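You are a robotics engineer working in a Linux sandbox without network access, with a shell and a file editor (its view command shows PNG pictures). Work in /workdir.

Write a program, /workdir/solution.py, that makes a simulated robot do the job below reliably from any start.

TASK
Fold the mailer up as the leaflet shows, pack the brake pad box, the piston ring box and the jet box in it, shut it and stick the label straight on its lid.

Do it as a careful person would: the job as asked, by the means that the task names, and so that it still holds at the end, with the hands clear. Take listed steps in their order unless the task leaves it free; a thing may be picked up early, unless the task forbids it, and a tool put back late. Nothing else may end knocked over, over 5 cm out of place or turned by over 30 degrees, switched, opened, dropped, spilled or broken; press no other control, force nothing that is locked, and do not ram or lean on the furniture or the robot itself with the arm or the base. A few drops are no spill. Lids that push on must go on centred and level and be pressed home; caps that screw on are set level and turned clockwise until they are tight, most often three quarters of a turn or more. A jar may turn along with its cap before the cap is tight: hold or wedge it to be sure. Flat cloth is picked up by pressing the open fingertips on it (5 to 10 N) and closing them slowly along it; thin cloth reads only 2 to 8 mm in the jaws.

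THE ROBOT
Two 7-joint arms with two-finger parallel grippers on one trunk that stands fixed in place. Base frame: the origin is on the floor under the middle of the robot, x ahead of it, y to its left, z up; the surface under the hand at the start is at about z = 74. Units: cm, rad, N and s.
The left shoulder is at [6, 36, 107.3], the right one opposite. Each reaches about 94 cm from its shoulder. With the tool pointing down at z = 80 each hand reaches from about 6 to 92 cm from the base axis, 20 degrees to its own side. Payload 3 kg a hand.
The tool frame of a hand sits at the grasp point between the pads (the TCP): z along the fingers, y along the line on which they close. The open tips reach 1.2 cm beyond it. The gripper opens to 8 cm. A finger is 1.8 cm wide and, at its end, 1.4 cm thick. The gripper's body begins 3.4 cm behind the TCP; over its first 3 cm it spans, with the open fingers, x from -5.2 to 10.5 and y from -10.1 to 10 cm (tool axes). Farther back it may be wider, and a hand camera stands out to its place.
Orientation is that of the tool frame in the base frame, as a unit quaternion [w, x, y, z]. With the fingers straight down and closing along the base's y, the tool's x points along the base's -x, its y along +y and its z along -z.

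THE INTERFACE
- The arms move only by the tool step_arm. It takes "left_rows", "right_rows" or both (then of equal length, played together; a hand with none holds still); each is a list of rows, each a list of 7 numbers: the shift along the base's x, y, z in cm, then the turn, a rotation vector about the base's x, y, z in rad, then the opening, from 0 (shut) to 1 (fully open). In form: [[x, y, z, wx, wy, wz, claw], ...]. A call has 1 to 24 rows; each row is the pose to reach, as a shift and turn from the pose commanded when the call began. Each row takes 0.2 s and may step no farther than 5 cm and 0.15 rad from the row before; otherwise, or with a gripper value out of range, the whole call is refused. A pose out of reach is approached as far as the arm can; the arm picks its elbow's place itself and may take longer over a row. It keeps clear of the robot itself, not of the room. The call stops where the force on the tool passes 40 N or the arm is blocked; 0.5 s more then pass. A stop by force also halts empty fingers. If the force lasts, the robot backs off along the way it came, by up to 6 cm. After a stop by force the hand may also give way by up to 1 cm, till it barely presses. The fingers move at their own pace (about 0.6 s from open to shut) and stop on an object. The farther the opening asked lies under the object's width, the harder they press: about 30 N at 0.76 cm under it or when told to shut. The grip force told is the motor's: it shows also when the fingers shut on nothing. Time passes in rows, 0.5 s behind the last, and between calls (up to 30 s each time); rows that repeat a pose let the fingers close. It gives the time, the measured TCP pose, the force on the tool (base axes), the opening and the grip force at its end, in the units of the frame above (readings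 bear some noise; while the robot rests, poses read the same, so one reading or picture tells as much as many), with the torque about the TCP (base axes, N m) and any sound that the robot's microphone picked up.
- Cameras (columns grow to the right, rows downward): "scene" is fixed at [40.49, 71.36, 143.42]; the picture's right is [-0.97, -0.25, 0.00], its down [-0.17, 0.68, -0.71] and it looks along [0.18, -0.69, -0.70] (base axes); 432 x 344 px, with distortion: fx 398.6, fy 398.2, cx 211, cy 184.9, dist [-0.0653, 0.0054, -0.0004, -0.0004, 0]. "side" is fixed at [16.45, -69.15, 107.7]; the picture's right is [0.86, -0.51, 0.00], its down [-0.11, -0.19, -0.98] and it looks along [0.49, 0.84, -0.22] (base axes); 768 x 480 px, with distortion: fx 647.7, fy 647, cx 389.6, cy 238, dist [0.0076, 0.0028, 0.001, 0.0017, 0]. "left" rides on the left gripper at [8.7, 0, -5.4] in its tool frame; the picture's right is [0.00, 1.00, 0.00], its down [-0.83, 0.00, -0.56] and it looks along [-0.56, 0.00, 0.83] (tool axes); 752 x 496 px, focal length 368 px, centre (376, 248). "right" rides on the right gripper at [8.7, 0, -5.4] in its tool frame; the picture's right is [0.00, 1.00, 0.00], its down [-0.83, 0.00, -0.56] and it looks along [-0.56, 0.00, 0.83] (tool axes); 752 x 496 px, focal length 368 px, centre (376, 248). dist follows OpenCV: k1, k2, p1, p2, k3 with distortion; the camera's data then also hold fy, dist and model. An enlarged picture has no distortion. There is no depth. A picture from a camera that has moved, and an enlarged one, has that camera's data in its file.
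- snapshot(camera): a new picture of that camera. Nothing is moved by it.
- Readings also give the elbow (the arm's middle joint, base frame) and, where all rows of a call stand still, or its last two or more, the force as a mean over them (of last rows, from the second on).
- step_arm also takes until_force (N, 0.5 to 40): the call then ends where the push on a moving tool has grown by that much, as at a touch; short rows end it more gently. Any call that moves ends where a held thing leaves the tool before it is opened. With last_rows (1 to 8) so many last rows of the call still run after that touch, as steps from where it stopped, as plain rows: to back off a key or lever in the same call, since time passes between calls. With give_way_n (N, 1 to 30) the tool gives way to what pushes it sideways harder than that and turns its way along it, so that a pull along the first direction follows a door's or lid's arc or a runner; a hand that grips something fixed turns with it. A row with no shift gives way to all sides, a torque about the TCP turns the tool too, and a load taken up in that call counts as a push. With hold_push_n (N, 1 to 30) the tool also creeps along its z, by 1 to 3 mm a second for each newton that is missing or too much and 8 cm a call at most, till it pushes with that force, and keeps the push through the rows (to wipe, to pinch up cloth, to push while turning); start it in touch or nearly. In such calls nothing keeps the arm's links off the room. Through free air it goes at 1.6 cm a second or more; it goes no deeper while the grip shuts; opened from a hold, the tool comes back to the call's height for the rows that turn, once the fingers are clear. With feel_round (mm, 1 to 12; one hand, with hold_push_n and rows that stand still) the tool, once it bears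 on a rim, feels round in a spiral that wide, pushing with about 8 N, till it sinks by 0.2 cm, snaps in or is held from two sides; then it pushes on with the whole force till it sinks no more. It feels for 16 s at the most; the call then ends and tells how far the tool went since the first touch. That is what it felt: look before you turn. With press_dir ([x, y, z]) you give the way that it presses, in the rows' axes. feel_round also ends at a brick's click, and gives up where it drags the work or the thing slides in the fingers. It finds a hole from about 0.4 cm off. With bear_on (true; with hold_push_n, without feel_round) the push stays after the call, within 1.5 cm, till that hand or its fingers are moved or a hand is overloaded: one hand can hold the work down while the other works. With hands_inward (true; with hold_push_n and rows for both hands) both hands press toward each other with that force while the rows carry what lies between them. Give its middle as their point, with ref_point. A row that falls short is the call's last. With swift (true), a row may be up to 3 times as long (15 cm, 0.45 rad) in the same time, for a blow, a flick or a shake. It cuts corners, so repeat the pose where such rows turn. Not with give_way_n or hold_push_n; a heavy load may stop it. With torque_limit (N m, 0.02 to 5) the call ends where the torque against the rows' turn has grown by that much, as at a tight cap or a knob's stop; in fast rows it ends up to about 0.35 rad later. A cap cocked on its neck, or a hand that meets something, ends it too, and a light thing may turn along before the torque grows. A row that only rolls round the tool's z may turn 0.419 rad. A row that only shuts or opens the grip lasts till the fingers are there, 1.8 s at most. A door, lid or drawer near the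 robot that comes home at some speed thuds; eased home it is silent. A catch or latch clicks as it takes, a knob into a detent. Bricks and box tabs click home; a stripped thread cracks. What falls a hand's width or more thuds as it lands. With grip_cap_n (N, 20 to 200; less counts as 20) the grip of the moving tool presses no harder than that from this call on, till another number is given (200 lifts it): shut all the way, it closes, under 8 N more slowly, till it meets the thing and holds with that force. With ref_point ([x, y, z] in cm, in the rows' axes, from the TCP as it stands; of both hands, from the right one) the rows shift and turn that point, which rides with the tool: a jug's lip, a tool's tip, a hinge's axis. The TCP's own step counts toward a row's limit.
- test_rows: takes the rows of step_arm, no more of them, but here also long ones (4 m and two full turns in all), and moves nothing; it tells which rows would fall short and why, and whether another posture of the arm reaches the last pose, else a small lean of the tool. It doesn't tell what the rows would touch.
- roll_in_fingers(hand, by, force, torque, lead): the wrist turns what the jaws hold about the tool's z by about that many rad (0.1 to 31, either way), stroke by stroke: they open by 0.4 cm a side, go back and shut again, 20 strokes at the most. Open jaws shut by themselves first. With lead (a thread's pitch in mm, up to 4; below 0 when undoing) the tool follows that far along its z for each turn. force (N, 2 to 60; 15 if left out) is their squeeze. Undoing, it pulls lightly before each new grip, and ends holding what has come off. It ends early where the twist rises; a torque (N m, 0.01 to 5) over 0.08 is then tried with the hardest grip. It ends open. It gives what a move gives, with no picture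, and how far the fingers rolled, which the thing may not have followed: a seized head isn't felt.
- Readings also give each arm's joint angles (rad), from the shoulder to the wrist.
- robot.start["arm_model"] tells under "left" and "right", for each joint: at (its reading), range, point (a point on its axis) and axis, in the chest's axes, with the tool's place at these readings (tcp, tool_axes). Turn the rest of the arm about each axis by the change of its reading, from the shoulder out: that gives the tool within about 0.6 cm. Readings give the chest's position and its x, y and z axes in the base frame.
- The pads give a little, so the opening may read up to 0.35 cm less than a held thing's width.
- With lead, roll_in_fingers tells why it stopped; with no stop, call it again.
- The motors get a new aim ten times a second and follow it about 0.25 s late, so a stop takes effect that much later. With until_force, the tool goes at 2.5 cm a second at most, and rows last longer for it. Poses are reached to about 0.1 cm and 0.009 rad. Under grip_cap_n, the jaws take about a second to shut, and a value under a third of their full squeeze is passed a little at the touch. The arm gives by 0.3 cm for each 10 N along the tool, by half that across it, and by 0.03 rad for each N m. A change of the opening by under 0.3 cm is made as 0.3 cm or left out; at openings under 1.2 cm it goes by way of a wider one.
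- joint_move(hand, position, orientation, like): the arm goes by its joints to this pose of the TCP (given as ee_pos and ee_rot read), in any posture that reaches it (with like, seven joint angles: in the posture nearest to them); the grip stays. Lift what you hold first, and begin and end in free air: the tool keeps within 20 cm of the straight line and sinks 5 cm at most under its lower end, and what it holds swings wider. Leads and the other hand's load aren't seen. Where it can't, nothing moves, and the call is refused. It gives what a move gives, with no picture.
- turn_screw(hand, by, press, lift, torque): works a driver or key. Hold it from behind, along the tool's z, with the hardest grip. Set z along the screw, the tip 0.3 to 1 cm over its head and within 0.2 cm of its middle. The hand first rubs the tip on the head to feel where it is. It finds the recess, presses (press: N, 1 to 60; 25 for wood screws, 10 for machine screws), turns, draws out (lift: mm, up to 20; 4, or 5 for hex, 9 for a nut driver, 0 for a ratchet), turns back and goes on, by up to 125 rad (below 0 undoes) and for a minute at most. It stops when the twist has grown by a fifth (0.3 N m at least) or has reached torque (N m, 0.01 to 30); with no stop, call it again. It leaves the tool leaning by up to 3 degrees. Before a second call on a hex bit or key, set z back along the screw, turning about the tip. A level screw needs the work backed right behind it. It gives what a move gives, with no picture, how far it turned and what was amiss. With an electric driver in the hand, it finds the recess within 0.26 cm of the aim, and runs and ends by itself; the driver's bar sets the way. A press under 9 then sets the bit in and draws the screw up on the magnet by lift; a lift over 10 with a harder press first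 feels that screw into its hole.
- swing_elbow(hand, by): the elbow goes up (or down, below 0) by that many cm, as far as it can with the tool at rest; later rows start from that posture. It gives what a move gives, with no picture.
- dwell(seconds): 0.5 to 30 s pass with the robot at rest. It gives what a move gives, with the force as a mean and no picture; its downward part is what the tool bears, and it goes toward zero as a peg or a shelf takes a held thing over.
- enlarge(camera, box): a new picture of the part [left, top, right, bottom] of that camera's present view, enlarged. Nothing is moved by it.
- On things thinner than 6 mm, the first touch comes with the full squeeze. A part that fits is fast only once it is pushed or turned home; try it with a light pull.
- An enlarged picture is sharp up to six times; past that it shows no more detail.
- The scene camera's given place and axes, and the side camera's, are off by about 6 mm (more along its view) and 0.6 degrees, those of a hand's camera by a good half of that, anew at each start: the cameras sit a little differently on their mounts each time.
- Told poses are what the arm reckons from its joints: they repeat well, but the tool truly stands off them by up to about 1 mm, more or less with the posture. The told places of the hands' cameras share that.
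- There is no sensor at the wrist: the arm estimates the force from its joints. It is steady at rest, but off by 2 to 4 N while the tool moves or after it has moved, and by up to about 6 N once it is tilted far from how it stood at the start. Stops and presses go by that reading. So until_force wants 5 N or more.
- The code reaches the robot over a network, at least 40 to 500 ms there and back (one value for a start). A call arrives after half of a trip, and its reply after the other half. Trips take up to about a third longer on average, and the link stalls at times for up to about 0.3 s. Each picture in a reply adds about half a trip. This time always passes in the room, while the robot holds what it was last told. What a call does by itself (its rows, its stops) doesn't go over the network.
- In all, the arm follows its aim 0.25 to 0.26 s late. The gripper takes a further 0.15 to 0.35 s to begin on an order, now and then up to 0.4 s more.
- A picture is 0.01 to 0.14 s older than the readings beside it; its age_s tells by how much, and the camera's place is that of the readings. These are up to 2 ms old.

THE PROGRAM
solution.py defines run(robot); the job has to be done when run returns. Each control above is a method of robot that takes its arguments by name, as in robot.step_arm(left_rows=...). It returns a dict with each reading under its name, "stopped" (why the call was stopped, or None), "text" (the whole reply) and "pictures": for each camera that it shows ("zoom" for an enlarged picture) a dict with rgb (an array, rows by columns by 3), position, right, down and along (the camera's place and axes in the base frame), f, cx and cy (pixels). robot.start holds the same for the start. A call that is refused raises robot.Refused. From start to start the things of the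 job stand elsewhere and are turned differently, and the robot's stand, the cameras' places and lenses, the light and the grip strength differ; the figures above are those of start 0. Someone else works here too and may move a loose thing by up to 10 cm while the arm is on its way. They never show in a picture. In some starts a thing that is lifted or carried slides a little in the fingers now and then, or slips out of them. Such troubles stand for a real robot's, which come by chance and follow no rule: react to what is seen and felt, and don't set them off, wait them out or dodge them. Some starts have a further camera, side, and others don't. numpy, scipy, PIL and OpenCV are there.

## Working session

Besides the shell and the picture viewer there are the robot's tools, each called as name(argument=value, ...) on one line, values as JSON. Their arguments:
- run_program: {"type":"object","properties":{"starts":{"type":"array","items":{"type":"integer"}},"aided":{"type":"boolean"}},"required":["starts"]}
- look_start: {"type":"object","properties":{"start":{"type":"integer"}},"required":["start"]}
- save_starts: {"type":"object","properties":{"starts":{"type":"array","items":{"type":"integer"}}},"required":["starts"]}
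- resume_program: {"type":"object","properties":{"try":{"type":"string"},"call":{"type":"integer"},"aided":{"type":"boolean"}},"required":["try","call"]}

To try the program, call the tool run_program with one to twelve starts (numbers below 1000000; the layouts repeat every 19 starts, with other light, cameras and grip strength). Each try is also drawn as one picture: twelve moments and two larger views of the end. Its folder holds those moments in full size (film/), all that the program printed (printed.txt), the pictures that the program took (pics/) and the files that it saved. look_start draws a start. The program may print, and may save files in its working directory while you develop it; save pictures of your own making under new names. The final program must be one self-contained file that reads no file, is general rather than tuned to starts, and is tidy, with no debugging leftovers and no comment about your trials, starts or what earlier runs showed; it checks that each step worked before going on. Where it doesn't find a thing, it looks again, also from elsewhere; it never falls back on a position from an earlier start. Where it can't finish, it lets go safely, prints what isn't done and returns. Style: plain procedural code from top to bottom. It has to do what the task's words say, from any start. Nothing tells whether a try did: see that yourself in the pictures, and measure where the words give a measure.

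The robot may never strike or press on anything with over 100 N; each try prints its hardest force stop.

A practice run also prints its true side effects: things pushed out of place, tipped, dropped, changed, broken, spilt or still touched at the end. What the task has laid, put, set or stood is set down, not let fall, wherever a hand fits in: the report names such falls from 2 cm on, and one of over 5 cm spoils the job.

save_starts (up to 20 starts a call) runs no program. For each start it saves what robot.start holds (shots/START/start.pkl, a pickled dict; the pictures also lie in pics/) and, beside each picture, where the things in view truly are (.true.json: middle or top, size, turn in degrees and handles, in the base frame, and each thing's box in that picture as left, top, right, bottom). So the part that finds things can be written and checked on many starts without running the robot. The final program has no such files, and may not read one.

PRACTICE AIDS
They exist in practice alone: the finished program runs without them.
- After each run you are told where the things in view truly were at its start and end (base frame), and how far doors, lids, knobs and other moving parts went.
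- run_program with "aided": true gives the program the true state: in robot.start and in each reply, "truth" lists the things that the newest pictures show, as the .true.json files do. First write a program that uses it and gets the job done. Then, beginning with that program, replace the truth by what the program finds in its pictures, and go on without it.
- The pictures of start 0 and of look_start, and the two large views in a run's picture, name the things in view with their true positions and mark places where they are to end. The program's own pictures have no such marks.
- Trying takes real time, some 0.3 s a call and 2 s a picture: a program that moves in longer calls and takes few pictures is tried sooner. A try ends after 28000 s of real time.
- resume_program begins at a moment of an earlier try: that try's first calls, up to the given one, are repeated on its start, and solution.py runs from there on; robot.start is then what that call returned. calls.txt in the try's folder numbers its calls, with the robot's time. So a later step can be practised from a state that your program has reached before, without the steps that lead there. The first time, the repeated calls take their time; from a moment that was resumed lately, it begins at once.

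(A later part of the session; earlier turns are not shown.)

run_program(starts=[2,4,5,6,7,11], aided=true)

```text
start 2: the program ran to its end; ended at 516 s after 247 calls; force stops 0; side effects: parcel back is still touched; parcel left dust is still touched; parcel left back ear is still touched; picture: runs/070_start2/film.png
truly, at the start (base frame, cm): mailer middle [42.6, 0.1, 74.1], turned -99.0 degrees; brake pad box middle [62.2, 26.0, 74.9], turned -91.0 degrees; mailer inside top [43.0, 0.0, 74.3], turned -99.0 degrees; piston ring box middle [72.3, 24.8, 74.8], turned -158.0 degrees; jet box middle [70.1, 15.6, 74.8], turned -112.0 degrees; label middle [63.6, -29.5, 81.5], turned -84.0 degrees; mailer right back ear middle [50.0, -13.6, 74.1], turned to 0.0 degrees (shut 90.0, open 0.0); mailer right lid wing middle [59.7, -14.3, 74.1], turned to 0.0 degrees (shut 90.0, open 0.0); mailer back wall middle [52.2, -1.5, 74.1], turned to -0.0 degrees (shut 90.0, open 0.0); mailer lid middle [61.6, -3.1, 74.1], turned to -0.0 degrees (shut 90.0, open 0.0); mailer left inner wall middle [46.0, 20.9, 74.1], turned to 0.0 degrees (shut 90.0, open 0.0); mailer right outer wall middle [40.4, -13.2, 74.1], turned to 0.0 degrees (shut 90.0, open 0.0); mailer right wall top middle [39.8, -17.0, 74.1], turned to 0.0 degrees (shut 90.0, open 0.0); mailer left wall top middle [45.4, 17.1, 74.1], turned to 0.0 degrees (shut 90.0, open 0.0); label feeder middle [67.6, -29.1, 77.7], turned -84.0 degrees; mailer right inner wall middle [39.1, -20.8, 74.1], turned to 0.0 degrees (shut 90.0, open 0.0)
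truly, at the end (base frame, cm): mailer middle [39.1, -0.6, 74.2], turned -86.0 degrees; brake pad box middle [62.2, 26.0, 74.9], turned -91.0 degrees; mailer inside top [39.5, -0.6, 74.3], turned -86.0 degrees; piston ring box middle [72.3, 24.8, 74.8], turned -158.0 degrees; jet box middle [70.1, 15.6, 74.8], turned -112.0 degrees; label middle [63.6, -29.5, 81.5], turned -84.0 degrees; mailer right outer wall middle [39.8, -10.4, 77.7], turned to 89.6 degrees (shut 90.0, open 0.0); mailer right inner wall middle [39.7, -9.7, 77.8], turned to 90.2 degrees (shut 90.0, open 0.0); mailer left back ear middle [44.5, 6.5, 77.6], turned to 172.0 degrees (shut 90.0, open 0.0); mailer right wall top middle [39.7, -10.1, 81.3], turned to 89.3 degrees (shut 90.0, open 0.0); mailer right front ear middle [36.3, -10.3, 77.7], turned to 89.8 degrees (shut 90.0, open 0.0); mailer right back ear middle [43.2, -9.8, 77.6], turned to 89.7 degrees (shut 90.0, open 0.0); mailer left outer wall middle [38.2, 12.8, 74.2], turned to 0.4 degrees (shut 90.0, open 0.0); mailer back wall middle [45.3, -0.2, 77.7], turned to 89.0 degrees (shut 90.0, open 0.0); mailer left front ear middle [35.0, 8.2, 77.6], turned to 99.3 degrees (shut 90.0, open 0.0); mailer left lid wing middle [45.9, 11.2, 87.1], turned to -7.6 degrees (shut 90.0, open 0.0)
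truly, parts that move: mailer right back ear turns from 90 (shut) to 0 (open) degrees: 0 at the start, 0 to 172 on the way, 89.7 at the end; mailer right lid wing turns from 90 (shut) to 0 (open) degrees: 0 at the start, -5.2 to 0.1 on the way, -0.8 at the end; mailer back wall turns from 90 (shut) to 0 (open) degrees: -0 at the start, -0 to 132.8 on the way, 89 at the end; mailer lid turns from 90 (shut) to 0 (open) degrees: -0 at the start, -7.5 to 2.9 on the way, -7.5 at the end; mailer left inner wall turns from 90 (shut) to 0 (open) degrees: 0 at the start, 0 to 0.4 on the way, 0.2 at the end; mailer right outer wall turns from 90 (shut) to 0 (open) degrees: 0 at the start, -0.3 to 90.5 on the way, 89.6 at the end; mailer right wall top turns from 90 (shut) to 0 (open) degrees: 0 at the start, -0.3 to 99.2 on the way, 89.3 at the end; mailer left wall top turns from 90 (shut) to 0 (open) degrees: 0 at the start, -0.3 to 0.8 on the way, 0.8 at the end
FAILED in roll_side_wall(RIGHT) a side wall did not lock [1094, 1129]

start 4: the program ran to its end; ended at 1023 s after 517 calls; force stops 1, the hardest at 40 N; side effects: none; picture: runs/070_start4/film.png
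truly, at the start (base frame, cm): mailer middle [45.8, 4.1, 74.1], turned -92.0 degrees; brake pad box middle [60.4, 34.5, 74.9], turned -105.0 degrees; mailer inside top [46.2, 4.1, 74.3], turned -92.0 degrees; piston ring box middle [71.7, 23.6, 74.8], turned 62.0 degrees; jet box middle [59.4, 24.1, 74.8], turned -101.0 degrees; label middle [63.5, -21.7, 81.5], turned -92.0 degrees; label feeder middle [67.6, -21.9, 77.7], turned -92.0 degrees; mailer right back ear middle [55.0, -8.5, 74.1], turned to 0.0 degrees (shut 90.0, open 0.0); mailer right lid wing middle [64.7, -7.9, 74.1], turned to 0.0 degrees (shut 90.0, open 0.0); mailer left inner wall middle [46.5, 25.2, 74.1], turned to 0.0 degrees (shut 90.0, open 0.0); mailer right inner wall middle [45.1, -17.0, 74.1], turned to 0.0 degrees (shut 90.0, open 0.0); mailer right wall top middle [45.2, -13.2, 74.1], turned to 0.0 degrees (shut 90.0, open 0.0); mailer left wall top middle [46.3, 21.4, 74.1], turned to 0.0 degrees (shut 90.0, open 0.0); mailer right outer wall middle [45.4, -9.3, 74.1], turned to 0.0 degrees (shut 90.0, open 0.0); mailer left back ear middle [55.7, 16.0, 74.1], turned to 0.0 degrees (shut 90.0, open 0.0); green bowl gasket middle [64.5, -40.5, 75.6], turned -90.0 degrees
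truly, at the end (base frame, cm): mailer middle [46.0, 7.8, 74.1], turned -92.0 degrees; brake pad box middle [46.3, 12.0, 75.2], turned -95.0 degrees; mailer inside top [46.4, 7.8, 74.3], turned -92.0 degrees; piston ring box middle [48.5, 4.2, 75.1], turned 85.0 degrees; jet box middle [43.6, 5.3, 75.1], turned -3.0 degrees; label middle [45.9, 6.0, 81.2], turned -92.0 degrees; mailer right wall top middle [45.7, -1.7, 81.3], turned to 88.7 degrees (shut 90.0, open 0.0); mailer left wall top middle [46.3, 17.3, 81.3], turned to 88.9 degrees (shut 90.0, open 0.0); mailer right outer wall middle [45.7, -2.1, 77.7], turned to 89.6 degrees (shut 90.0, open 0.0); mailer left outer wall middle [46.3, 17.6, 77.7], turned to 89.6 degrees (shut 90.0, open 0.0); mailer right front ear middle [42.3, -1.6, 77.6], turned to 89.6 degrees (shut 90.0, open 0.0); mailer left lid wing middle [46.4, 16.1, 78.4], turned to 97.9 degrees (shut 90.0, open 0.0); mailer right lid wing middle [45.9, -0.3, 78.4], turned to 103.0 degrees (shut 90.0, open 0.0); mailer right inner wall middle [45.7, -1.4, 77.8], turned to 90.7 degrees (shut 90.0, open 0.0); mailer left front ear middle [42.9, 17.4, 77.6], turned to 89.9 degrees (shut 90.0, open 0.0); mailer left inner wall middle [46.3, 16.9, 77.8], turned to 90.5 degrees (shut 90.0, open 0.0)
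truly, parts that move: mailer right back ear turns from 90 (shut) to 0 (open) degrees: 0 at the start, 0 to 172 on the way, 89.6 at the end; mailer right lid wing turns from 90 (shut) to 0 (open) degrees: 0 at the start, -5.9 to 172 on the way, 103 at the end; mailer left inner wall turns from 90 (shut) to 0 (open) degrees: 0 at the start, 0 to 109.5 on the way, 90.5 at the end; mailer right inner wall turns from 90 (shut) to 0 (open) degrees: 0 at the start, 0 to 110 on the way, 90.7 at the end; mailer right wall top turns from 90 (shut) to 0 (open) degrees: 0 at the start, -0.3 to 98.6 on the way, 88.7 at the end; mailer left wall top turns from 90 (shut) to 0 (open) degrees: 0 at the start, -0.3 to 98.9 on the way, 88.9 at the end; mailer right outer wall turns from 90 (shut) to 0 (open) degrees: 0 at the start, -0.8 to 90.6 on the way, 89.6 at the end; mailer left back ear turns from 90 (shut) to 0 (open) degrees: 0 at the start, 0 to 172 on the way, 89.9 at the end
DONE 517

start 5: the program ran to its end; ended at 1005 s after 433 calls; force stops 0; side effects: parcel lid is still touched; picture: runs/070_start5/film.png
truly, at the start (base frame, cm): mailer middle [46.9, -9.7, 74.1], turned -107.0 degrees; brake pad box middle [67.8, 14.3, 74.9], turned 109.0 degrees; mailer inside top [47.3, -9.8, 74.3], turned -107.0 degrees; piston ring box middle [78.2, 11.8, 74.8], turned 150.0 degrees; jet box middle [51.7, 18.9, 74.8], turned -130.0 degrees; label middle [72.9, -38.5, 81.5], turned -90.0 degrees; mailer right lid wing middle [62.0, -26.2, 74.1], turned to 0.0 degrees (shut 90.0, open 0.0); mailer left inner wall middle [53.1, 10.5, 74.1], turned to 0.0 degrees (shut 90.0, open 0.0); mailer left wall top middle [52.0, 6.9, 74.1], turned to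 0.0 degrees (shut 90.0, open 0.0); mailer right back ear middle [52.5, -24.2, 74.1], turned to 0.0 degrees (shut 90.0, open 0.0); mailer lid middle [65.3, -15.3, 74.1], turned to -0.0 degrees (shut 90.0, open 0.0); mailer left outer wall middle [50.8, 3.1, 74.1], turned to 0.0 degrees (shut 90.0, open 0.0); mailer left front ear middle [41.3, 4.8, 74.1], turned to -0.0 degrees (shut 90.0, open 0.0); label feeder middle [77.0, -38.5, 77.7], turned -90.0 degrees; mailer tuck flap middle [74.1, -18.0, 74.1], turned to -0.0 degrees (shut 90.0, open 0.0); mailer back wall middle [56.2, -12.5, 74.1], turned to -0.0 degrees (shut 90.0, open 0.0)
truly, at the end (base frame, cm): mailer middle [46.7, -2.2, 74.1], turned -91.0 degrees; brake pad box middle [46.6, 2.2, 75.2], turned 88.0 degrees; mailer inside top [47.1, -2.2, 74.3], turned -91.0 degrees; piston ring box middle [48.9, -5.7, 75.1], turned 177.0 degrees; jet box middle [43.9, -4.7, 75.1], turned -2.0 degrees; label middle [72.9, -38.5, 81.5], turned -90.0 degrees; mailer tuck flap middle [38.7, -2.1, 82.7], turned to 53.8 degrees (shut 90.0, open 0.0); mailer lid middle [47.0, -2.2, 83.0], turned to 72.3 degrees (shut 90.0, open 0.0); mailer front wall middle [40.6, -2.1, 77.7], turned to 91.0 degrees (shut 90.0, open 0.0); mailer right lid wing middle [46.0, -10.3, 80.5], turned to 103.1 degrees (shut 90.0, open 0.0); mailer right wall top middle [46.5, -11.7, 81.3], turned to 88.7 degrees (shut 90.0, open 0.0); mailer right front ear middle [43.2, -11.7, 77.5], turned to 89.6 degrees (shut 90.0, open 0.0); mailer right inner wall middle [46.5, -11.4, 77.8], turned to 90.7 degrees (shut 90.0, open 0.0); mailer right outer wall middle [46.5, -12.1, 77.7], turned to 89.6 degrees (shut 90.0, open 0.0); mailer left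 lid wing middle [46.4, 6.1, 80.4], turned to 97.9 degrees (shut 90.0, open 0.0); mailer left wall top middle [46.9, 7.3, 81.3], turned to 88.7 degrees (shut 90.0, open 0.0)
truly, parts that move: mailer right lid wing turns from 90 (shut) to 0 (open) degrees: 0 at the start, -5.4 to 172 on the way, 103.1 at the end; mailer left inner wall turns from 90 (shut) to 0 (open) degrees: 0 at the start, 0 to 109.3 on the way, 90.6 at the end; mailer left wall top turns from 90 (shut) to 0 (open) degrees: 0 at the start, -0.3 to 99.3 on the way, 88.7 at the end; mailer right back ear turns from 90 (shut) to 0 (open) degrees: 0 at the start, 0 to 172 on the way, 89.6 at the end; mailer lid turns from 90 (shut) to 0 (open) degrees: -0 at the start, -7.5 to 86.7 on the way, 72.3 at the end; mailer left outer wall turns from 90 (shut) to 0 (open) degrees: 0 at the start, -0.2 to 90.6 on the way, 89.6 at the end; mailer left front ear turns from 90 (shut) to 0 (open) degrees: -0 at the start, -37.4 to 172 on the way, 89.9 at the end; mailer tuck flap turns from 90 (shut) to 0 (open) degrees: -0 at the start, -0.6 to 113 on the way, 53.8 at the end
FAILED in push_lid_down(LEFT) the lid did not go down [1531]

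start 6: the program ran to its end; ended at 1023 s after 518 calls; force stops 1, the hardest at 41 N; side effects: none; picture: runs/070_start6/film.png
truly, at the start (base frame, cm): mailer middle [48.4, 0.9, 74.1], turned -102.0 degrees; brake pad box middle [62.2, 22.8, 74.9], turned 179.0 degrees; mailer inside top [48.8, 0.9, 74.3], turned -102.0 degrees; piston ring box middle [72.0, 20.1, 74.8], turned 33.0 degrees; jet box middle [76.2, 30.4, 74.8], turned -9.0 degrees; label middle [59.6, -23.3, 81.5], turned -120.0 degrees; mailer left inner wall middle [52.7, 21.6, 74.1], turned to 0.0 degrees (shut 90.0, open 0.0); label feeder middle [63.1, -25.3, 77.7], turned -120.0 degrees; mailer right back ear middle [55.3, -13.0, 74.1], turned to 0.0 degrees (shut 90.0, open 0.0); mailer left wall top middle [51.9, 17.9, 74.1], turned to 0.0 degrees (shut 90.0, open 0.0); mailer right lid wing middle [65.0, -14.1, 74.1], turned to 0.0 degrees (shut 90.0, open 0.0); mailer right outer wall middle [45.7, -12.2, 74.1], turned to 0.0 degrees (shut 90.0, open 0.0); mailer right wall top middle [44.9, -16.0, 74.1], turned to 0.0 degrees (shut 90.0, open 0.0); mailer left outer wall middle [51.1, 14.1, 74.1], turned to 0.0 degrees (shut 90.0, open 0.0); mailer right inner wall middle [44.1, -19.7, 74.1], turned to 0.0 degrees (shut 90.0, open 0.0); mailer left front ear middle [41.5, 14.9, 74.1], turned to -0.0 degrees (shut 90.0, open 0.0)
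truly, at the end (base frame, cm): mailer middle [45.9, 6.2, 74.1], turned -92.0 degrees; brake pad box middle [46.2, 10.4, 75.2], turned -90.0 degrees; mailer inside top [46.3, 6.2, 74.3], turned -92.0 degrees; piston ring box middle [48.3, 3.0, 75.1], turned 86.0 degrees; jet box middle [43.4, 3.8, 75.1], turned -2.0 degrees; label middle [45.8, 4.4, 81.2], turned -91.0 degrees; mailer right wall top middle [45.6, -3.3, 81.3], turned to 88.5 degrees (shut 90.0, open 0.0); mailer left wall top middle [46.2, 15.7, 81.3], turned to 88.9 degrees (shut 90.0, open 0.0); mailer right outer wall middle [45.6, -3.6, 77.7], turned to 89.6 degrees (shut 90.0, open 0.0); mailer left outer wall middle [46.2, 16.1, 77.7], turned to 89.6 degrees (shut 90.0, open 0.0); mailer right front ear middle [42.2, -3.1, 77.6], turned to 89.9 degrees (shut 90.0, open 0.0); mailer right lid wing middle [45.8, -1.9, 78.4], turned to 103.0 degrees (shut 90.0, open 0.0); mailer right inner wall middle [45.6, -2.9, 77.8], turned to 90.9 degrees (shut 90.0, open 0.0); mailer left lid wing middle [46.3, 14.6, 78.4], turned to 96.8 degrees (shut 90.0, open 0.0); mailer left front ear middle [42.8, 15.8, 77.6], turned to 90.0 degrees (shut 90.0, open 0.0); mailer left inner wall middle [46.2, 15.4, 77.8], turned to 90.6 degrees (shut 90.0, open 0.0)
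truly, parts that move: mailer left inner wall turns from 90 (shut) to 0 (open) degrees: 0 at the start, 0 to 109.9 on the way, 90.6 at the end; mailer right back ear turns from 90 (shut) to 0 (open) degrees: 0 at the start, 0 to 172 on the way, 89.6 at the end; mailer left wall top turns from 90 (shut) to 0 (open) degrees: 0 at the start, -0.3 to 98.9 on the way, 88.9 at the end; mailer right lid wing turns from 90 (shut) to 0 (open) degrees: 0 at the start, -5.2 to 172 on the way, 103 at the end; mailer right outer wall turns from 90 (shut) to 0 (open) degrees: 0 at the start, -0.3 to 90.5 on the way, 89.6 at the end; mailer right wall top turns from 90 (shut) to 0 (open) degrees: 0 at the start, -0.3 to 99.2 on the way, 88.5 at the end; mailer left outer wall turns from 90 (shut) to 0 (open) degrees: 0 at the start, -0.3 to 90.6 on the way, 89.6 at the end; mailer right inner wall turns from 90 (shut) to 0 (open) degrees: 0 at the start, 0 to 109.8 on the way, 90.9 at the end
DONE 518

start 7: the program ran to its end; ended at 1094 s after 522 calls; force stops 0; side effects: none; picture: runs/070_start7/film.png
truly, at the start (base frame, cm): mailer middle [51.0, 3.2, 74.1], turned -100.0 degrees; brake pad box middle [71.4, 26.2, 74.9], turned 83.0 degrees; mailer inside top [51.4, 3.2, 74.3], turned -100.0 degrees; piston ring box middle [83.5, 27.6, 74.8], turned -4.0 degrees; jet box middle [71.8, 19.0, 74.8], turned -95.0 degrees; label middle [73.2, -24.6, 81.5], turned -99.0 degrees; mailer right back ear middle [58.4, -10.4, 74.1], turned to 0.0 degrees (shut 90.0, open 0.0); mailer right inner wall middle [47.5, -17.6, 74.1], turned to 0.0 degrees (shut 90.0, open 0.0); mailer right wall top middle [48.1, -13.8, 74.1], turned to 0.0 degrees (shut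 90.0, open 0.0); mailer right lid wing middle [68.1, -11.2, 74.1], turned to 0.0 degrees (shut 90.0, open 0.0); mailer right outer wall middle [48.7, -10.0, 74.1], turned to 0.0 degrees (shut 90.0, open 0.0); label feeder middle [77.2, -25.2, 77.7], turned -99.0 degrees; mailer back wall middle [60.6, 1.6, 74.1], turned to -0.0 degrees (shut 90.0, open 0.0); mailer lid middle [70.0, 0.0, 74.1], turned to -0.0 degrees (shut 90.0, open 0.0); mailer right front ear middle [39.5, -7.3, 74.1], turned to -0.0 degrees (shut 90.0, open 0.0); mailer left inner wall middle [54.5, 24.0, 74.1], turned to 0.0 degrees (shut 90.0, open 0.0)
truly, at the end (base frame, cm): mailer middle [48.4, 4.9, 74.1], turned -92.0 degrees; brake pad box middle [48.7, 9.1, 75.2], turned 85.0 degrees; mailer inside top [48.8, 4.9, 74.3], turned -92.0 degrees; piston ring box middle [50.6, 1.4, 75.1], turned -5.0 degrees; jet box middle [45.7, 2.1, 75.1], turned -3.0 degrees; label middle [48.7, 3.0, 81.2], turned -93.0 degrees; mailer right wall top middle [47.9, -4.6, 81.3], turned to 88.8 degrees (shut 90.0, open 0.0); mailer left wall top middle [48.8, 14.4, 81.3], turned to 88.6 degrees (shut 90.0, open 0.0); mailer right outer wall middle [47.9, -5.0, 77.7], turned to 89.6 degrees (shut 90.0, open 0.0); mailer left outer wall middle [48.8, 14.7, 77.7], turned to 89.6 degrees (shut 90.0, open 0.0); mailer right front ear middle [44.5, -4.5, 77.6], turned to 89.6 degrees (shut 90.0, open 0.0); mailer right lid wing middle [48.1, -3.2, 78.4], turned to 103.0 degrees (shut 90.0, open 0.0); mailer right inner wall middle [48.0, -4.2, 77.8], turned to 90.6 degrees (shut 90.0, open 0.0); mailer left lid wing middle [48.8, 13.2, 78.4], turned to 97.6 degrees (shut 90.0, open 0.0); mailer left front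 ear middle [45.3, 14.5, 77.6], turned to 90.0 degrees (shut 90.0, open 0.0); mailer left inner wall middle [48.7, 14.0, 77.8], turned to 90.8 degrees (shut 90.0, open 0.0)
truly, parts that move: mailer right back ear turns from 90 (shut) to 0 (open) degrees: 0 at the start, 0 to 172 on the way, 89.6 at the end; mailer right inner wall turns from 90 (shut) to 0 (open) degrees: 0 at the start, 0 to 104.5 on the way, 90.6 at the end; mailer right wall top turns from 90 (shut) to 0 (open) degrees: 0 at the start, -0.3 to 98.3 on the way, 88.8 at the end; mailer right lid wing turns from 90 (shut) to 0 (open) degrees: 0 at the start, -5.5 to 172 on the way, 103 at the end; mailer right outer wall turns from 90 (shut) to 0 (open) degrees: 0 at the start, -0.4 to 90.5 on the way, 89.6 at the end; mailer back wall turns from 90 (shut) to 0 (open) degrees: -0 at the start, -0 to 133.4 on the way, 90.7 at the end; mailer lid turns from 90 (shut) to 0 (open) degrees: -0 at the start, -7.1 to 91.5 on the way, 91.5 at the end; mailer right front ear turns from 90 (shut) to 0 (open) degrees: -0 at the start, -39.5 to 172 on the way, 89.6 at the end
DONE 522

start 11: the program ran to its end; ended at 1315 s after 594 calls; force stops 1, the hardest at 40 N; side effects: none; picture: runs/070_start11/film.png
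truly, at the start (base frame, cm): mailer middle [41.0, 7.0, 74.1], turned -99.0 degrees; brake pad box middle [53.4, 37.1, 74.9], turned 31.0 degrees; mailer inside top [41.4, 7.0, 74.3], turned -99.0 degrees; piston ring box middle [64.3, 39.6, 74.8], turned 86.0 degrees; jet box middle [67.1, 29.5, 74.8], turned 60.0 degrees; label middle [53.5, -20.7, 81.5], turned -75.0 degrees; mailer right back ear middle [48.5, -6.6, 74.1], turned to 0.0 degrees (shut 90.0, open 0.0); mailer right outer wall middle [38.9, -6.2, 74.1], turned to 0.0 degrees (shut 90.0, open 0.0); mailer right lid wing middle [58.2, -7.2, 74.1], turned to 0.0 degrees (shut 90.0, open 0.0); label feeder middle [57.5, -19.7, 77.7], turned -75.0 degrees; mailer back wall middle [50.6, 5.5, 74.1], turned to -0.0 degrees (shut 90.0, open 0.0); mailer right wall top middle [38.3, -10.0, 74.1], turned to 0.0 degrees (shut 90.0, open 0.0); mailer right inner wall middle [37.7, -13.8, 74.1], turned to 0.0 degrees (shut 90.0, open 0.0); mailer lid middle [60.0, 4.0, 74.1], turned to -0.0 degrees (shut 90.0, open 0.0); mailer left inner wall middle [44.3, 27.9, 74.1], turned to 0.0 degrees (shut 90.0, open 0.0); mailer right front ear middle [29.6, -3.6, 74.1], turned to -0.0 degrees (shut 90.0, open 0.0)
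truly, at the end (base frame, cm): mailer middle [45.9, 8.8, 74.1], turned -92.0 degrees; brake pad box middle [46.2, 13.1, 75.2], turned 87.0 degrees; mailer inside top [46.3, 8.7, 74.3], turned -92.0 degrees; piston ring box middle [48.6, 5.2, 75.1], turned 86.0 degrees; jet box middle [43.4, 6.2, 75.1], turned 175.0 degrees; label middle [45.9, 7.1, 81.2], turned -91.0 degrees; mailer right wall top middle [45.7, -0.8, 81.3], turned to 88.7 degrees (shut 90.0, open 0.0); mailer left wall top middle [46.2, 18.3, 81.3], turned to 89.3 degrees (shut 90.0, open 0.0); label feeder middle [57.5, -19.7, 77.7], turned -75.0 degrees; mailer right outer wall middle [45.7, -1.1, 77.7], turned to 89.6 degrees (shut 90.0, open 0.0); mailer left outer wall middle [46.2, 18.6, 77.7], turned to 89.6 degrees (shut 90.0, open 0.0); mailer right front ear middle [42.3, -0.7, 77.6], turned to 89.8 degrees (shut 90.0, open 0.0); mailer right lid wing middle [45.9, 0.7, 78.4], turned to 103.1 degrees (shut 90.0, open 0.0); mailer right inner wall middle [45.7, -0.4, 77.8], turned to 90.8 degrees (shut 90.0, open 0.0); mailer left lid wing middle [46.3, 17.1, 78.4], turned to 97.7 degrees (shut 90.0, open 0.0); mailer left front ear middle [42.8, 18.3, 77.6], turned to 90.0 degrees (shut 90.0, open 0.0)
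truly, parts that move: mailer right back ear turns from 90 (shut) to 0 (open) degrees: 0 at the start, 0 to 172 on the way, 89.7 at the end; mailer right outer wall turns from 90 (shut) to 0 (open) degrees: 0 at the start, -0.2 to 90.6 on the way, 89.6 at the end; mailer right lid wing turns from 90 (shut) to 0 (open) degrees: 0 at the start, -3.5 to 172 on the way, 103.1 at the end; mailer back wall turns from 90 (shut) to 0 (open) degrees: -0 at the start, -0 to 133 on the way, 90.7 at the end; mailer right wall top turns from 90 (shut) to 0 (open) degrees: 0 at the start, -0.3 to 98.7 on the way, 88.7 at the end; mailer right inner wall turns from 90 (shut) to 0 (open) degrees: 0 at the start, 0 to 108.9 on the way, 90.8 at the end; mailer lid turns from 90 (shut) to 0 (open) degrees: -0 at the start, -6.4 to 91.5 on the way, 91.5 at the end; mailer left inner wall turns from 90 (shut) to 0 (open) degrees: 0 at the start, 0 to 109.8 on the way, 90.1 at the end
DONE 594
```

```bash
cd /workdir && tail -32 runs/070_start2/log.txt | cut -c1-170; echo ======; tail -22 runs/070_start5/log.txt | cut -c1-230
```

```text
[109] pinch a front ear: F=89 Lfe=172 Rfe=-26 M=[ 0.   0.1  0.2 -0.9  0. ] | L[ 2 -1  1] 0.78 R[-3  1 22] 6.97
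[114] ear set: F=86 Lfe=100 Rfe=-26 M=[ 0.   0.1  0.2 -0.9  0. ] | L[-1 -1  0] 4.84 R[-4  0 22] 6.97
[124] side: B=63 F=86 Lfe=100 M=[-0.2  0.3  0.2 -0.7  0. ] | L[-5  1 24] 7.06 R[-1  1 -1] 7.99 share=1.0
[138] pinch a front ear: F=89 Lfe=100 Rfe=172 M=[0.1 0.3 0.2 0.3 0. ] | L[-2  2 22] 7.06 R[1 2 1] 0.74
[143] ear set: F=87 Lfe=100 Rfe=100 M=[0.  0.3 0.2 0.3 0. ] | L[-1  2 22] 7.06 R[-2  1 -1] 4.77
[146] side: B=63 F=87 Lfe=100 M=[-0.1  0.3  0.2 -0.1  0. ] | L[-2  2 23] 7.06 R[-1  1  0] 7.98 share=1.0
[157] pinch a back ear: B=87 Rbe=172 Rfe=100 Rw=-5 M=[-0.1  0.2  0.1 -1.1  0. ] | L[-1  1 22] 7.06 R[-1  1  3] 0.53
[160] released: Lfe=100 Rbe=95 M=[-0.1  0.2  0.2 -1.1  0. ] | L[-1  2 22] 7.06 R[-2  2  0] 5.50
[172] side: B=69 F=87 Rbe=95 Rfe=100 M=[-0.2 -0.   0.2 -0.8  0. ] | L[ 0 -2  0] 7.99 R[-6 -1 23] 7.01 share=1.0
[183] pinch a back ear: B=87 Lbe=172 Lfe=99 Lw=-4 Rbe=95 M=[-0.2  0.1  0.2  0.2  0. ] | L[ 0 -3 -1] 0.57 R[-6 -1 23] 7.01
[187] side: B=88 F=87 Lbe=172 Lfe=99 Lw=-6 lid=-7 M=[-0.1  0.4  0.2 -0.3  0. ] | L[ 0 -3 -2] 0.50 R[-2  1 -2] 7.99 share=1.0
[202] opened: B=88 Lbe=172 Lfe=99 Rbe=95 Rfe=100 Ri=10 Rt=23 M=[-0.1  0.4  0.1 -0.3  0. ] | L[-1 -1  0] 0.49 R[-2  2  4] 4.51
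[204] 140: B=88 Lbe=172 Lfe=99 Lw=-7 Rbe=94 Rfe=94 Ri=40 Rt=99 M=[-0.1  0.3  0.1 -0.3  0. ] | L[-2 -2  0] 0.49 R[0 2 4] 3.21
  #206 stopped in row 16 (right hand): the held thing left the tool; the comm 
[208] closed o89.9 t71.4 i108.7 tab y0.64 z0.26 | F[-1  5  0] w0.97 z3.34 clicks 0
  #209  heard: click, click
[210] inward o90.3 t80.3 i100.0 tab y0.64 z0.15 | F[-1  3  7] w1.27 z3.20 clicks 2
[213] pressed 2.90 o89.6 t90.0 i89.4 tab y0.77 z0.05 | F[-1  0  1] w1.83 z2.86 clicks 2
[216] closed o89.6 t89.9 i90.5 tab y0.64 z0.05 | F[-1  4  0] w0.98 z3.33 clicks 2
[218] inward o90.3 t89.9 i90.5 tab y0.64 z0.04 | F[-1  3  8] w1.27 z3.22 clicks 2
[221] pressed 2.92 o89.6 t89.4 i90.0 tab y0.77 z0.05 | F[-1  2  2] w1.83 z2.88 clicks 2
[224] closed o89.6 t89.6 i90.8 tab y0.64 z0.05 | F[0 4 0] w0.97 z3.33 clicks 2
[226] inward o90.3 t89.7 i90.7 tab y0.64 z0.04 | F[-2  4  6] w1.29 z3.22 clicks 2
[229] pressed 2.91 o89.6 t89.5 i89.9 tab y0.77 z0.05 | F[-3  0  2] w1.85 z2.87 clicks 2
[232] closed o89.6 t89.5 i90.9 tab y0.64 z0.05 | F[-1  4  0] w0.97 z3.32 clicks 2
[234] inward o90.3 t89.7 i90.7 tab y0.64 z0.04 | F[-2  3  8] w1.27 z3.22 clicks 2
[237] pressed 2.90 o89.6 t89.3 i90.1 tab y0.77 z0.05 | F[-2  0  3] w1.83 z2.86 clicks 2
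[240] closed o89.6 t89.4 i90.9 tab y0.65 z0.05 | F[ 0  3 -1] w0.97 z3.39 clicks 2
[242] inward o90.3 t89.5 i90.9 tab y0.64 z0.04 | F[-2  3  7] w1.27 z3.25 clicks 2
[245] pressed 2.91 o89.6 t89.3 i90.2 tab y0.75 z0.05 | F[-2  0  2] w1.83 z2.87 clicks 2
FAILED in roll_side_wall(RIGHT) a side wall did not lock [1094, 1129]
[247] failed: B=89 Lbe=172 Lfe=99 Lw=-8 Ri=90 Rt=89 M=[0.1 0.1 0.2 0.7 0. ] | L[ 0 -2 -2] 0.48 R[-1  0 -2] 1.83
======
[321] chosen: Ri=90 Rt=89 M=[-0.   0.   0.1 -0.4  0. ] | L[1 0 1] 7.98 R[-1  0  2] 7.98 room=1.11 leaf=4080
[328] hover: Li=90 Lt=89 Rt=89 M=[-0.   0.   0.1 -0.4  0. ] | L[-1  1  0] 7.98 R[-1  0  3] 7.98 xy=[51.7 18.7] yaw=49.97 misfit=0.03
[338] lowered: B=89 Li=90 Ri=90 Rt=89 M=[-0.   0.   0.1 -0.4  0. ] | L[-1  1  0] 6.42 R[0 0 2] 7.98
before l j[1.35, -0.4, -0.63, 2.38, -0.25, 1.11, -0.66] e[  9  43 139] f[0 2 0] r j[-0.22, -0.55, -0.03, 2.59, -0.02, 1.1, -1.83] e[ -3 -34 138] f[0 1 2]
by joints l j[0.66, -0.32, 0.01, 2.39, 0.0, 1.08, -0.88] e[  4  37 140] f[0 0 0] r j[-0.22, -0.55, -0.03, 2.59, -0.02, 1.1, -1.83] e[ -3 -34 138] f[-1  1  2]
[352] pinch the front wall: B=90 Ri=90 Rt=89 M=[-0.1  0.   0.2 -0.4  0. ] | L[1 0 0] 8.00 R[-1  1  3] 0.28
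[355] slid y: B=90 Ri=91 Rt=89 M=[-0.1  0.   0.2  0.   0. ] | L[1 0 1] 8.00 R[-1 -2  4] 0.28
[367] pinch the tuck flap: B=90 Li=91 Lt=89 Rt=89 M=[-0.1 -0.   0.1  0.2  0. ] | L[-1  2  1] 8.00 R[-1  0  3] 0.28
[376] wing held: B=90 Li=91 Lw=164 Lt=89 M=[ 0.2 -0.   0.2  0.2  0. ] | L[2 6 0] 1.27 R[-2 -2  3] 0.28
[382] wing set: B=90 Li=91 Lw=98 Lt=89 Rt=89 M=[ 0.4 -0.   0.2  0.2  0. ] | L[3 1 0] 7.98 R[-2  0  4] 0.28
[389] pinch the tuck flap: B=90 Lw=98 Lt=89 Ri=91 Rt=89 M=[ 0.4 -0.   0.1  0.2  0. ] | L[2 0 1] 0.28 R[-1  0  3] 7.98
[398] pinch a wing: B=90 Lw=98 Ri=91 Rw=172 Rt=89 M=[ 0.3 -0.   0.2  0.2  0. ] | L[2 0 0] 0.28 R[-2  2 -1] 0.57
[404] flap 110: B=90 Lw=98 Ri=91 Rw=172 Rt=89 flap=106 M=[ 0.5  0.2  0.1 -1.8  0. ] | L[3 1 1] 5.22 R[-1  2 -2] 0.55
[410] wing set: B=90 Lw=98 Lt=89 Ri=91 Rw=103 Rt=89 flap=107 M=[ 0.5  0.2  0.1 -1.8  0. ] | L[0 0 2] 5.22 R[0 1 2] 8.00
  #411 stopped in row 6 (left hand): the held thing left the tool; the comman 
[414] lid 58: B=91 Lw=98 lid=58 Ri=91 Rw=103 Rt=89 flap=105 M=[ 1.  -0.   0.2  0.2  0. ] | L[ 2  1 10] 4.60 R[0 1 2] 8.00
[416] lid 66: B=91 F=91 Lw=98 lid=57 Ri=91 Rw=103 Rt=89 flap=107 M=[ 1.  -0.   0.2  0.2  0. ] | L[ 5  4 30] 4.99 R[-1  1  3] 8.00
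[420] lid down: F=91 Lw=98 lid=86 Ri=91 Rw=103 Rt=89 flap=54 M=[ 0.7 -0.1  0.1 -0.8  0. ] | L[2 3 4] 6.21 R[-1  1  2] 8.00 z=7.79
[425] lid down: F=91 Lw=98 lid=86 Ri=91 Rw=103 Rt=89 flap=53 M=[ 0.7 -0.1  0.1 -0.8  0. ] | L[-2  1  5] 6.19 R[-1  1  2] 8.00 z=7.76
[430] lid down: F=91 Lw=98 lid=87 Ri=91 Rw=103 Rt=89 flap=52 M=[ 0.7 -0.1  0.1 -0.8  0. ] | L[0 3 6] 6.16 R[-2  1  2] 8.00 z=7.77
FAILED in push_lid_down(LEFT) the lid did not go down [1531]
[433] failed: F=91 Lw=98 Lt=89 lid=72 Ri=91 Rw=103 Rt=89 flap=54 M=[ 0.7 -0.1  0.1 -0.8  0. ] | L[ 1 -1 -2] 6.19 R[-2  1  2] 8.00
```

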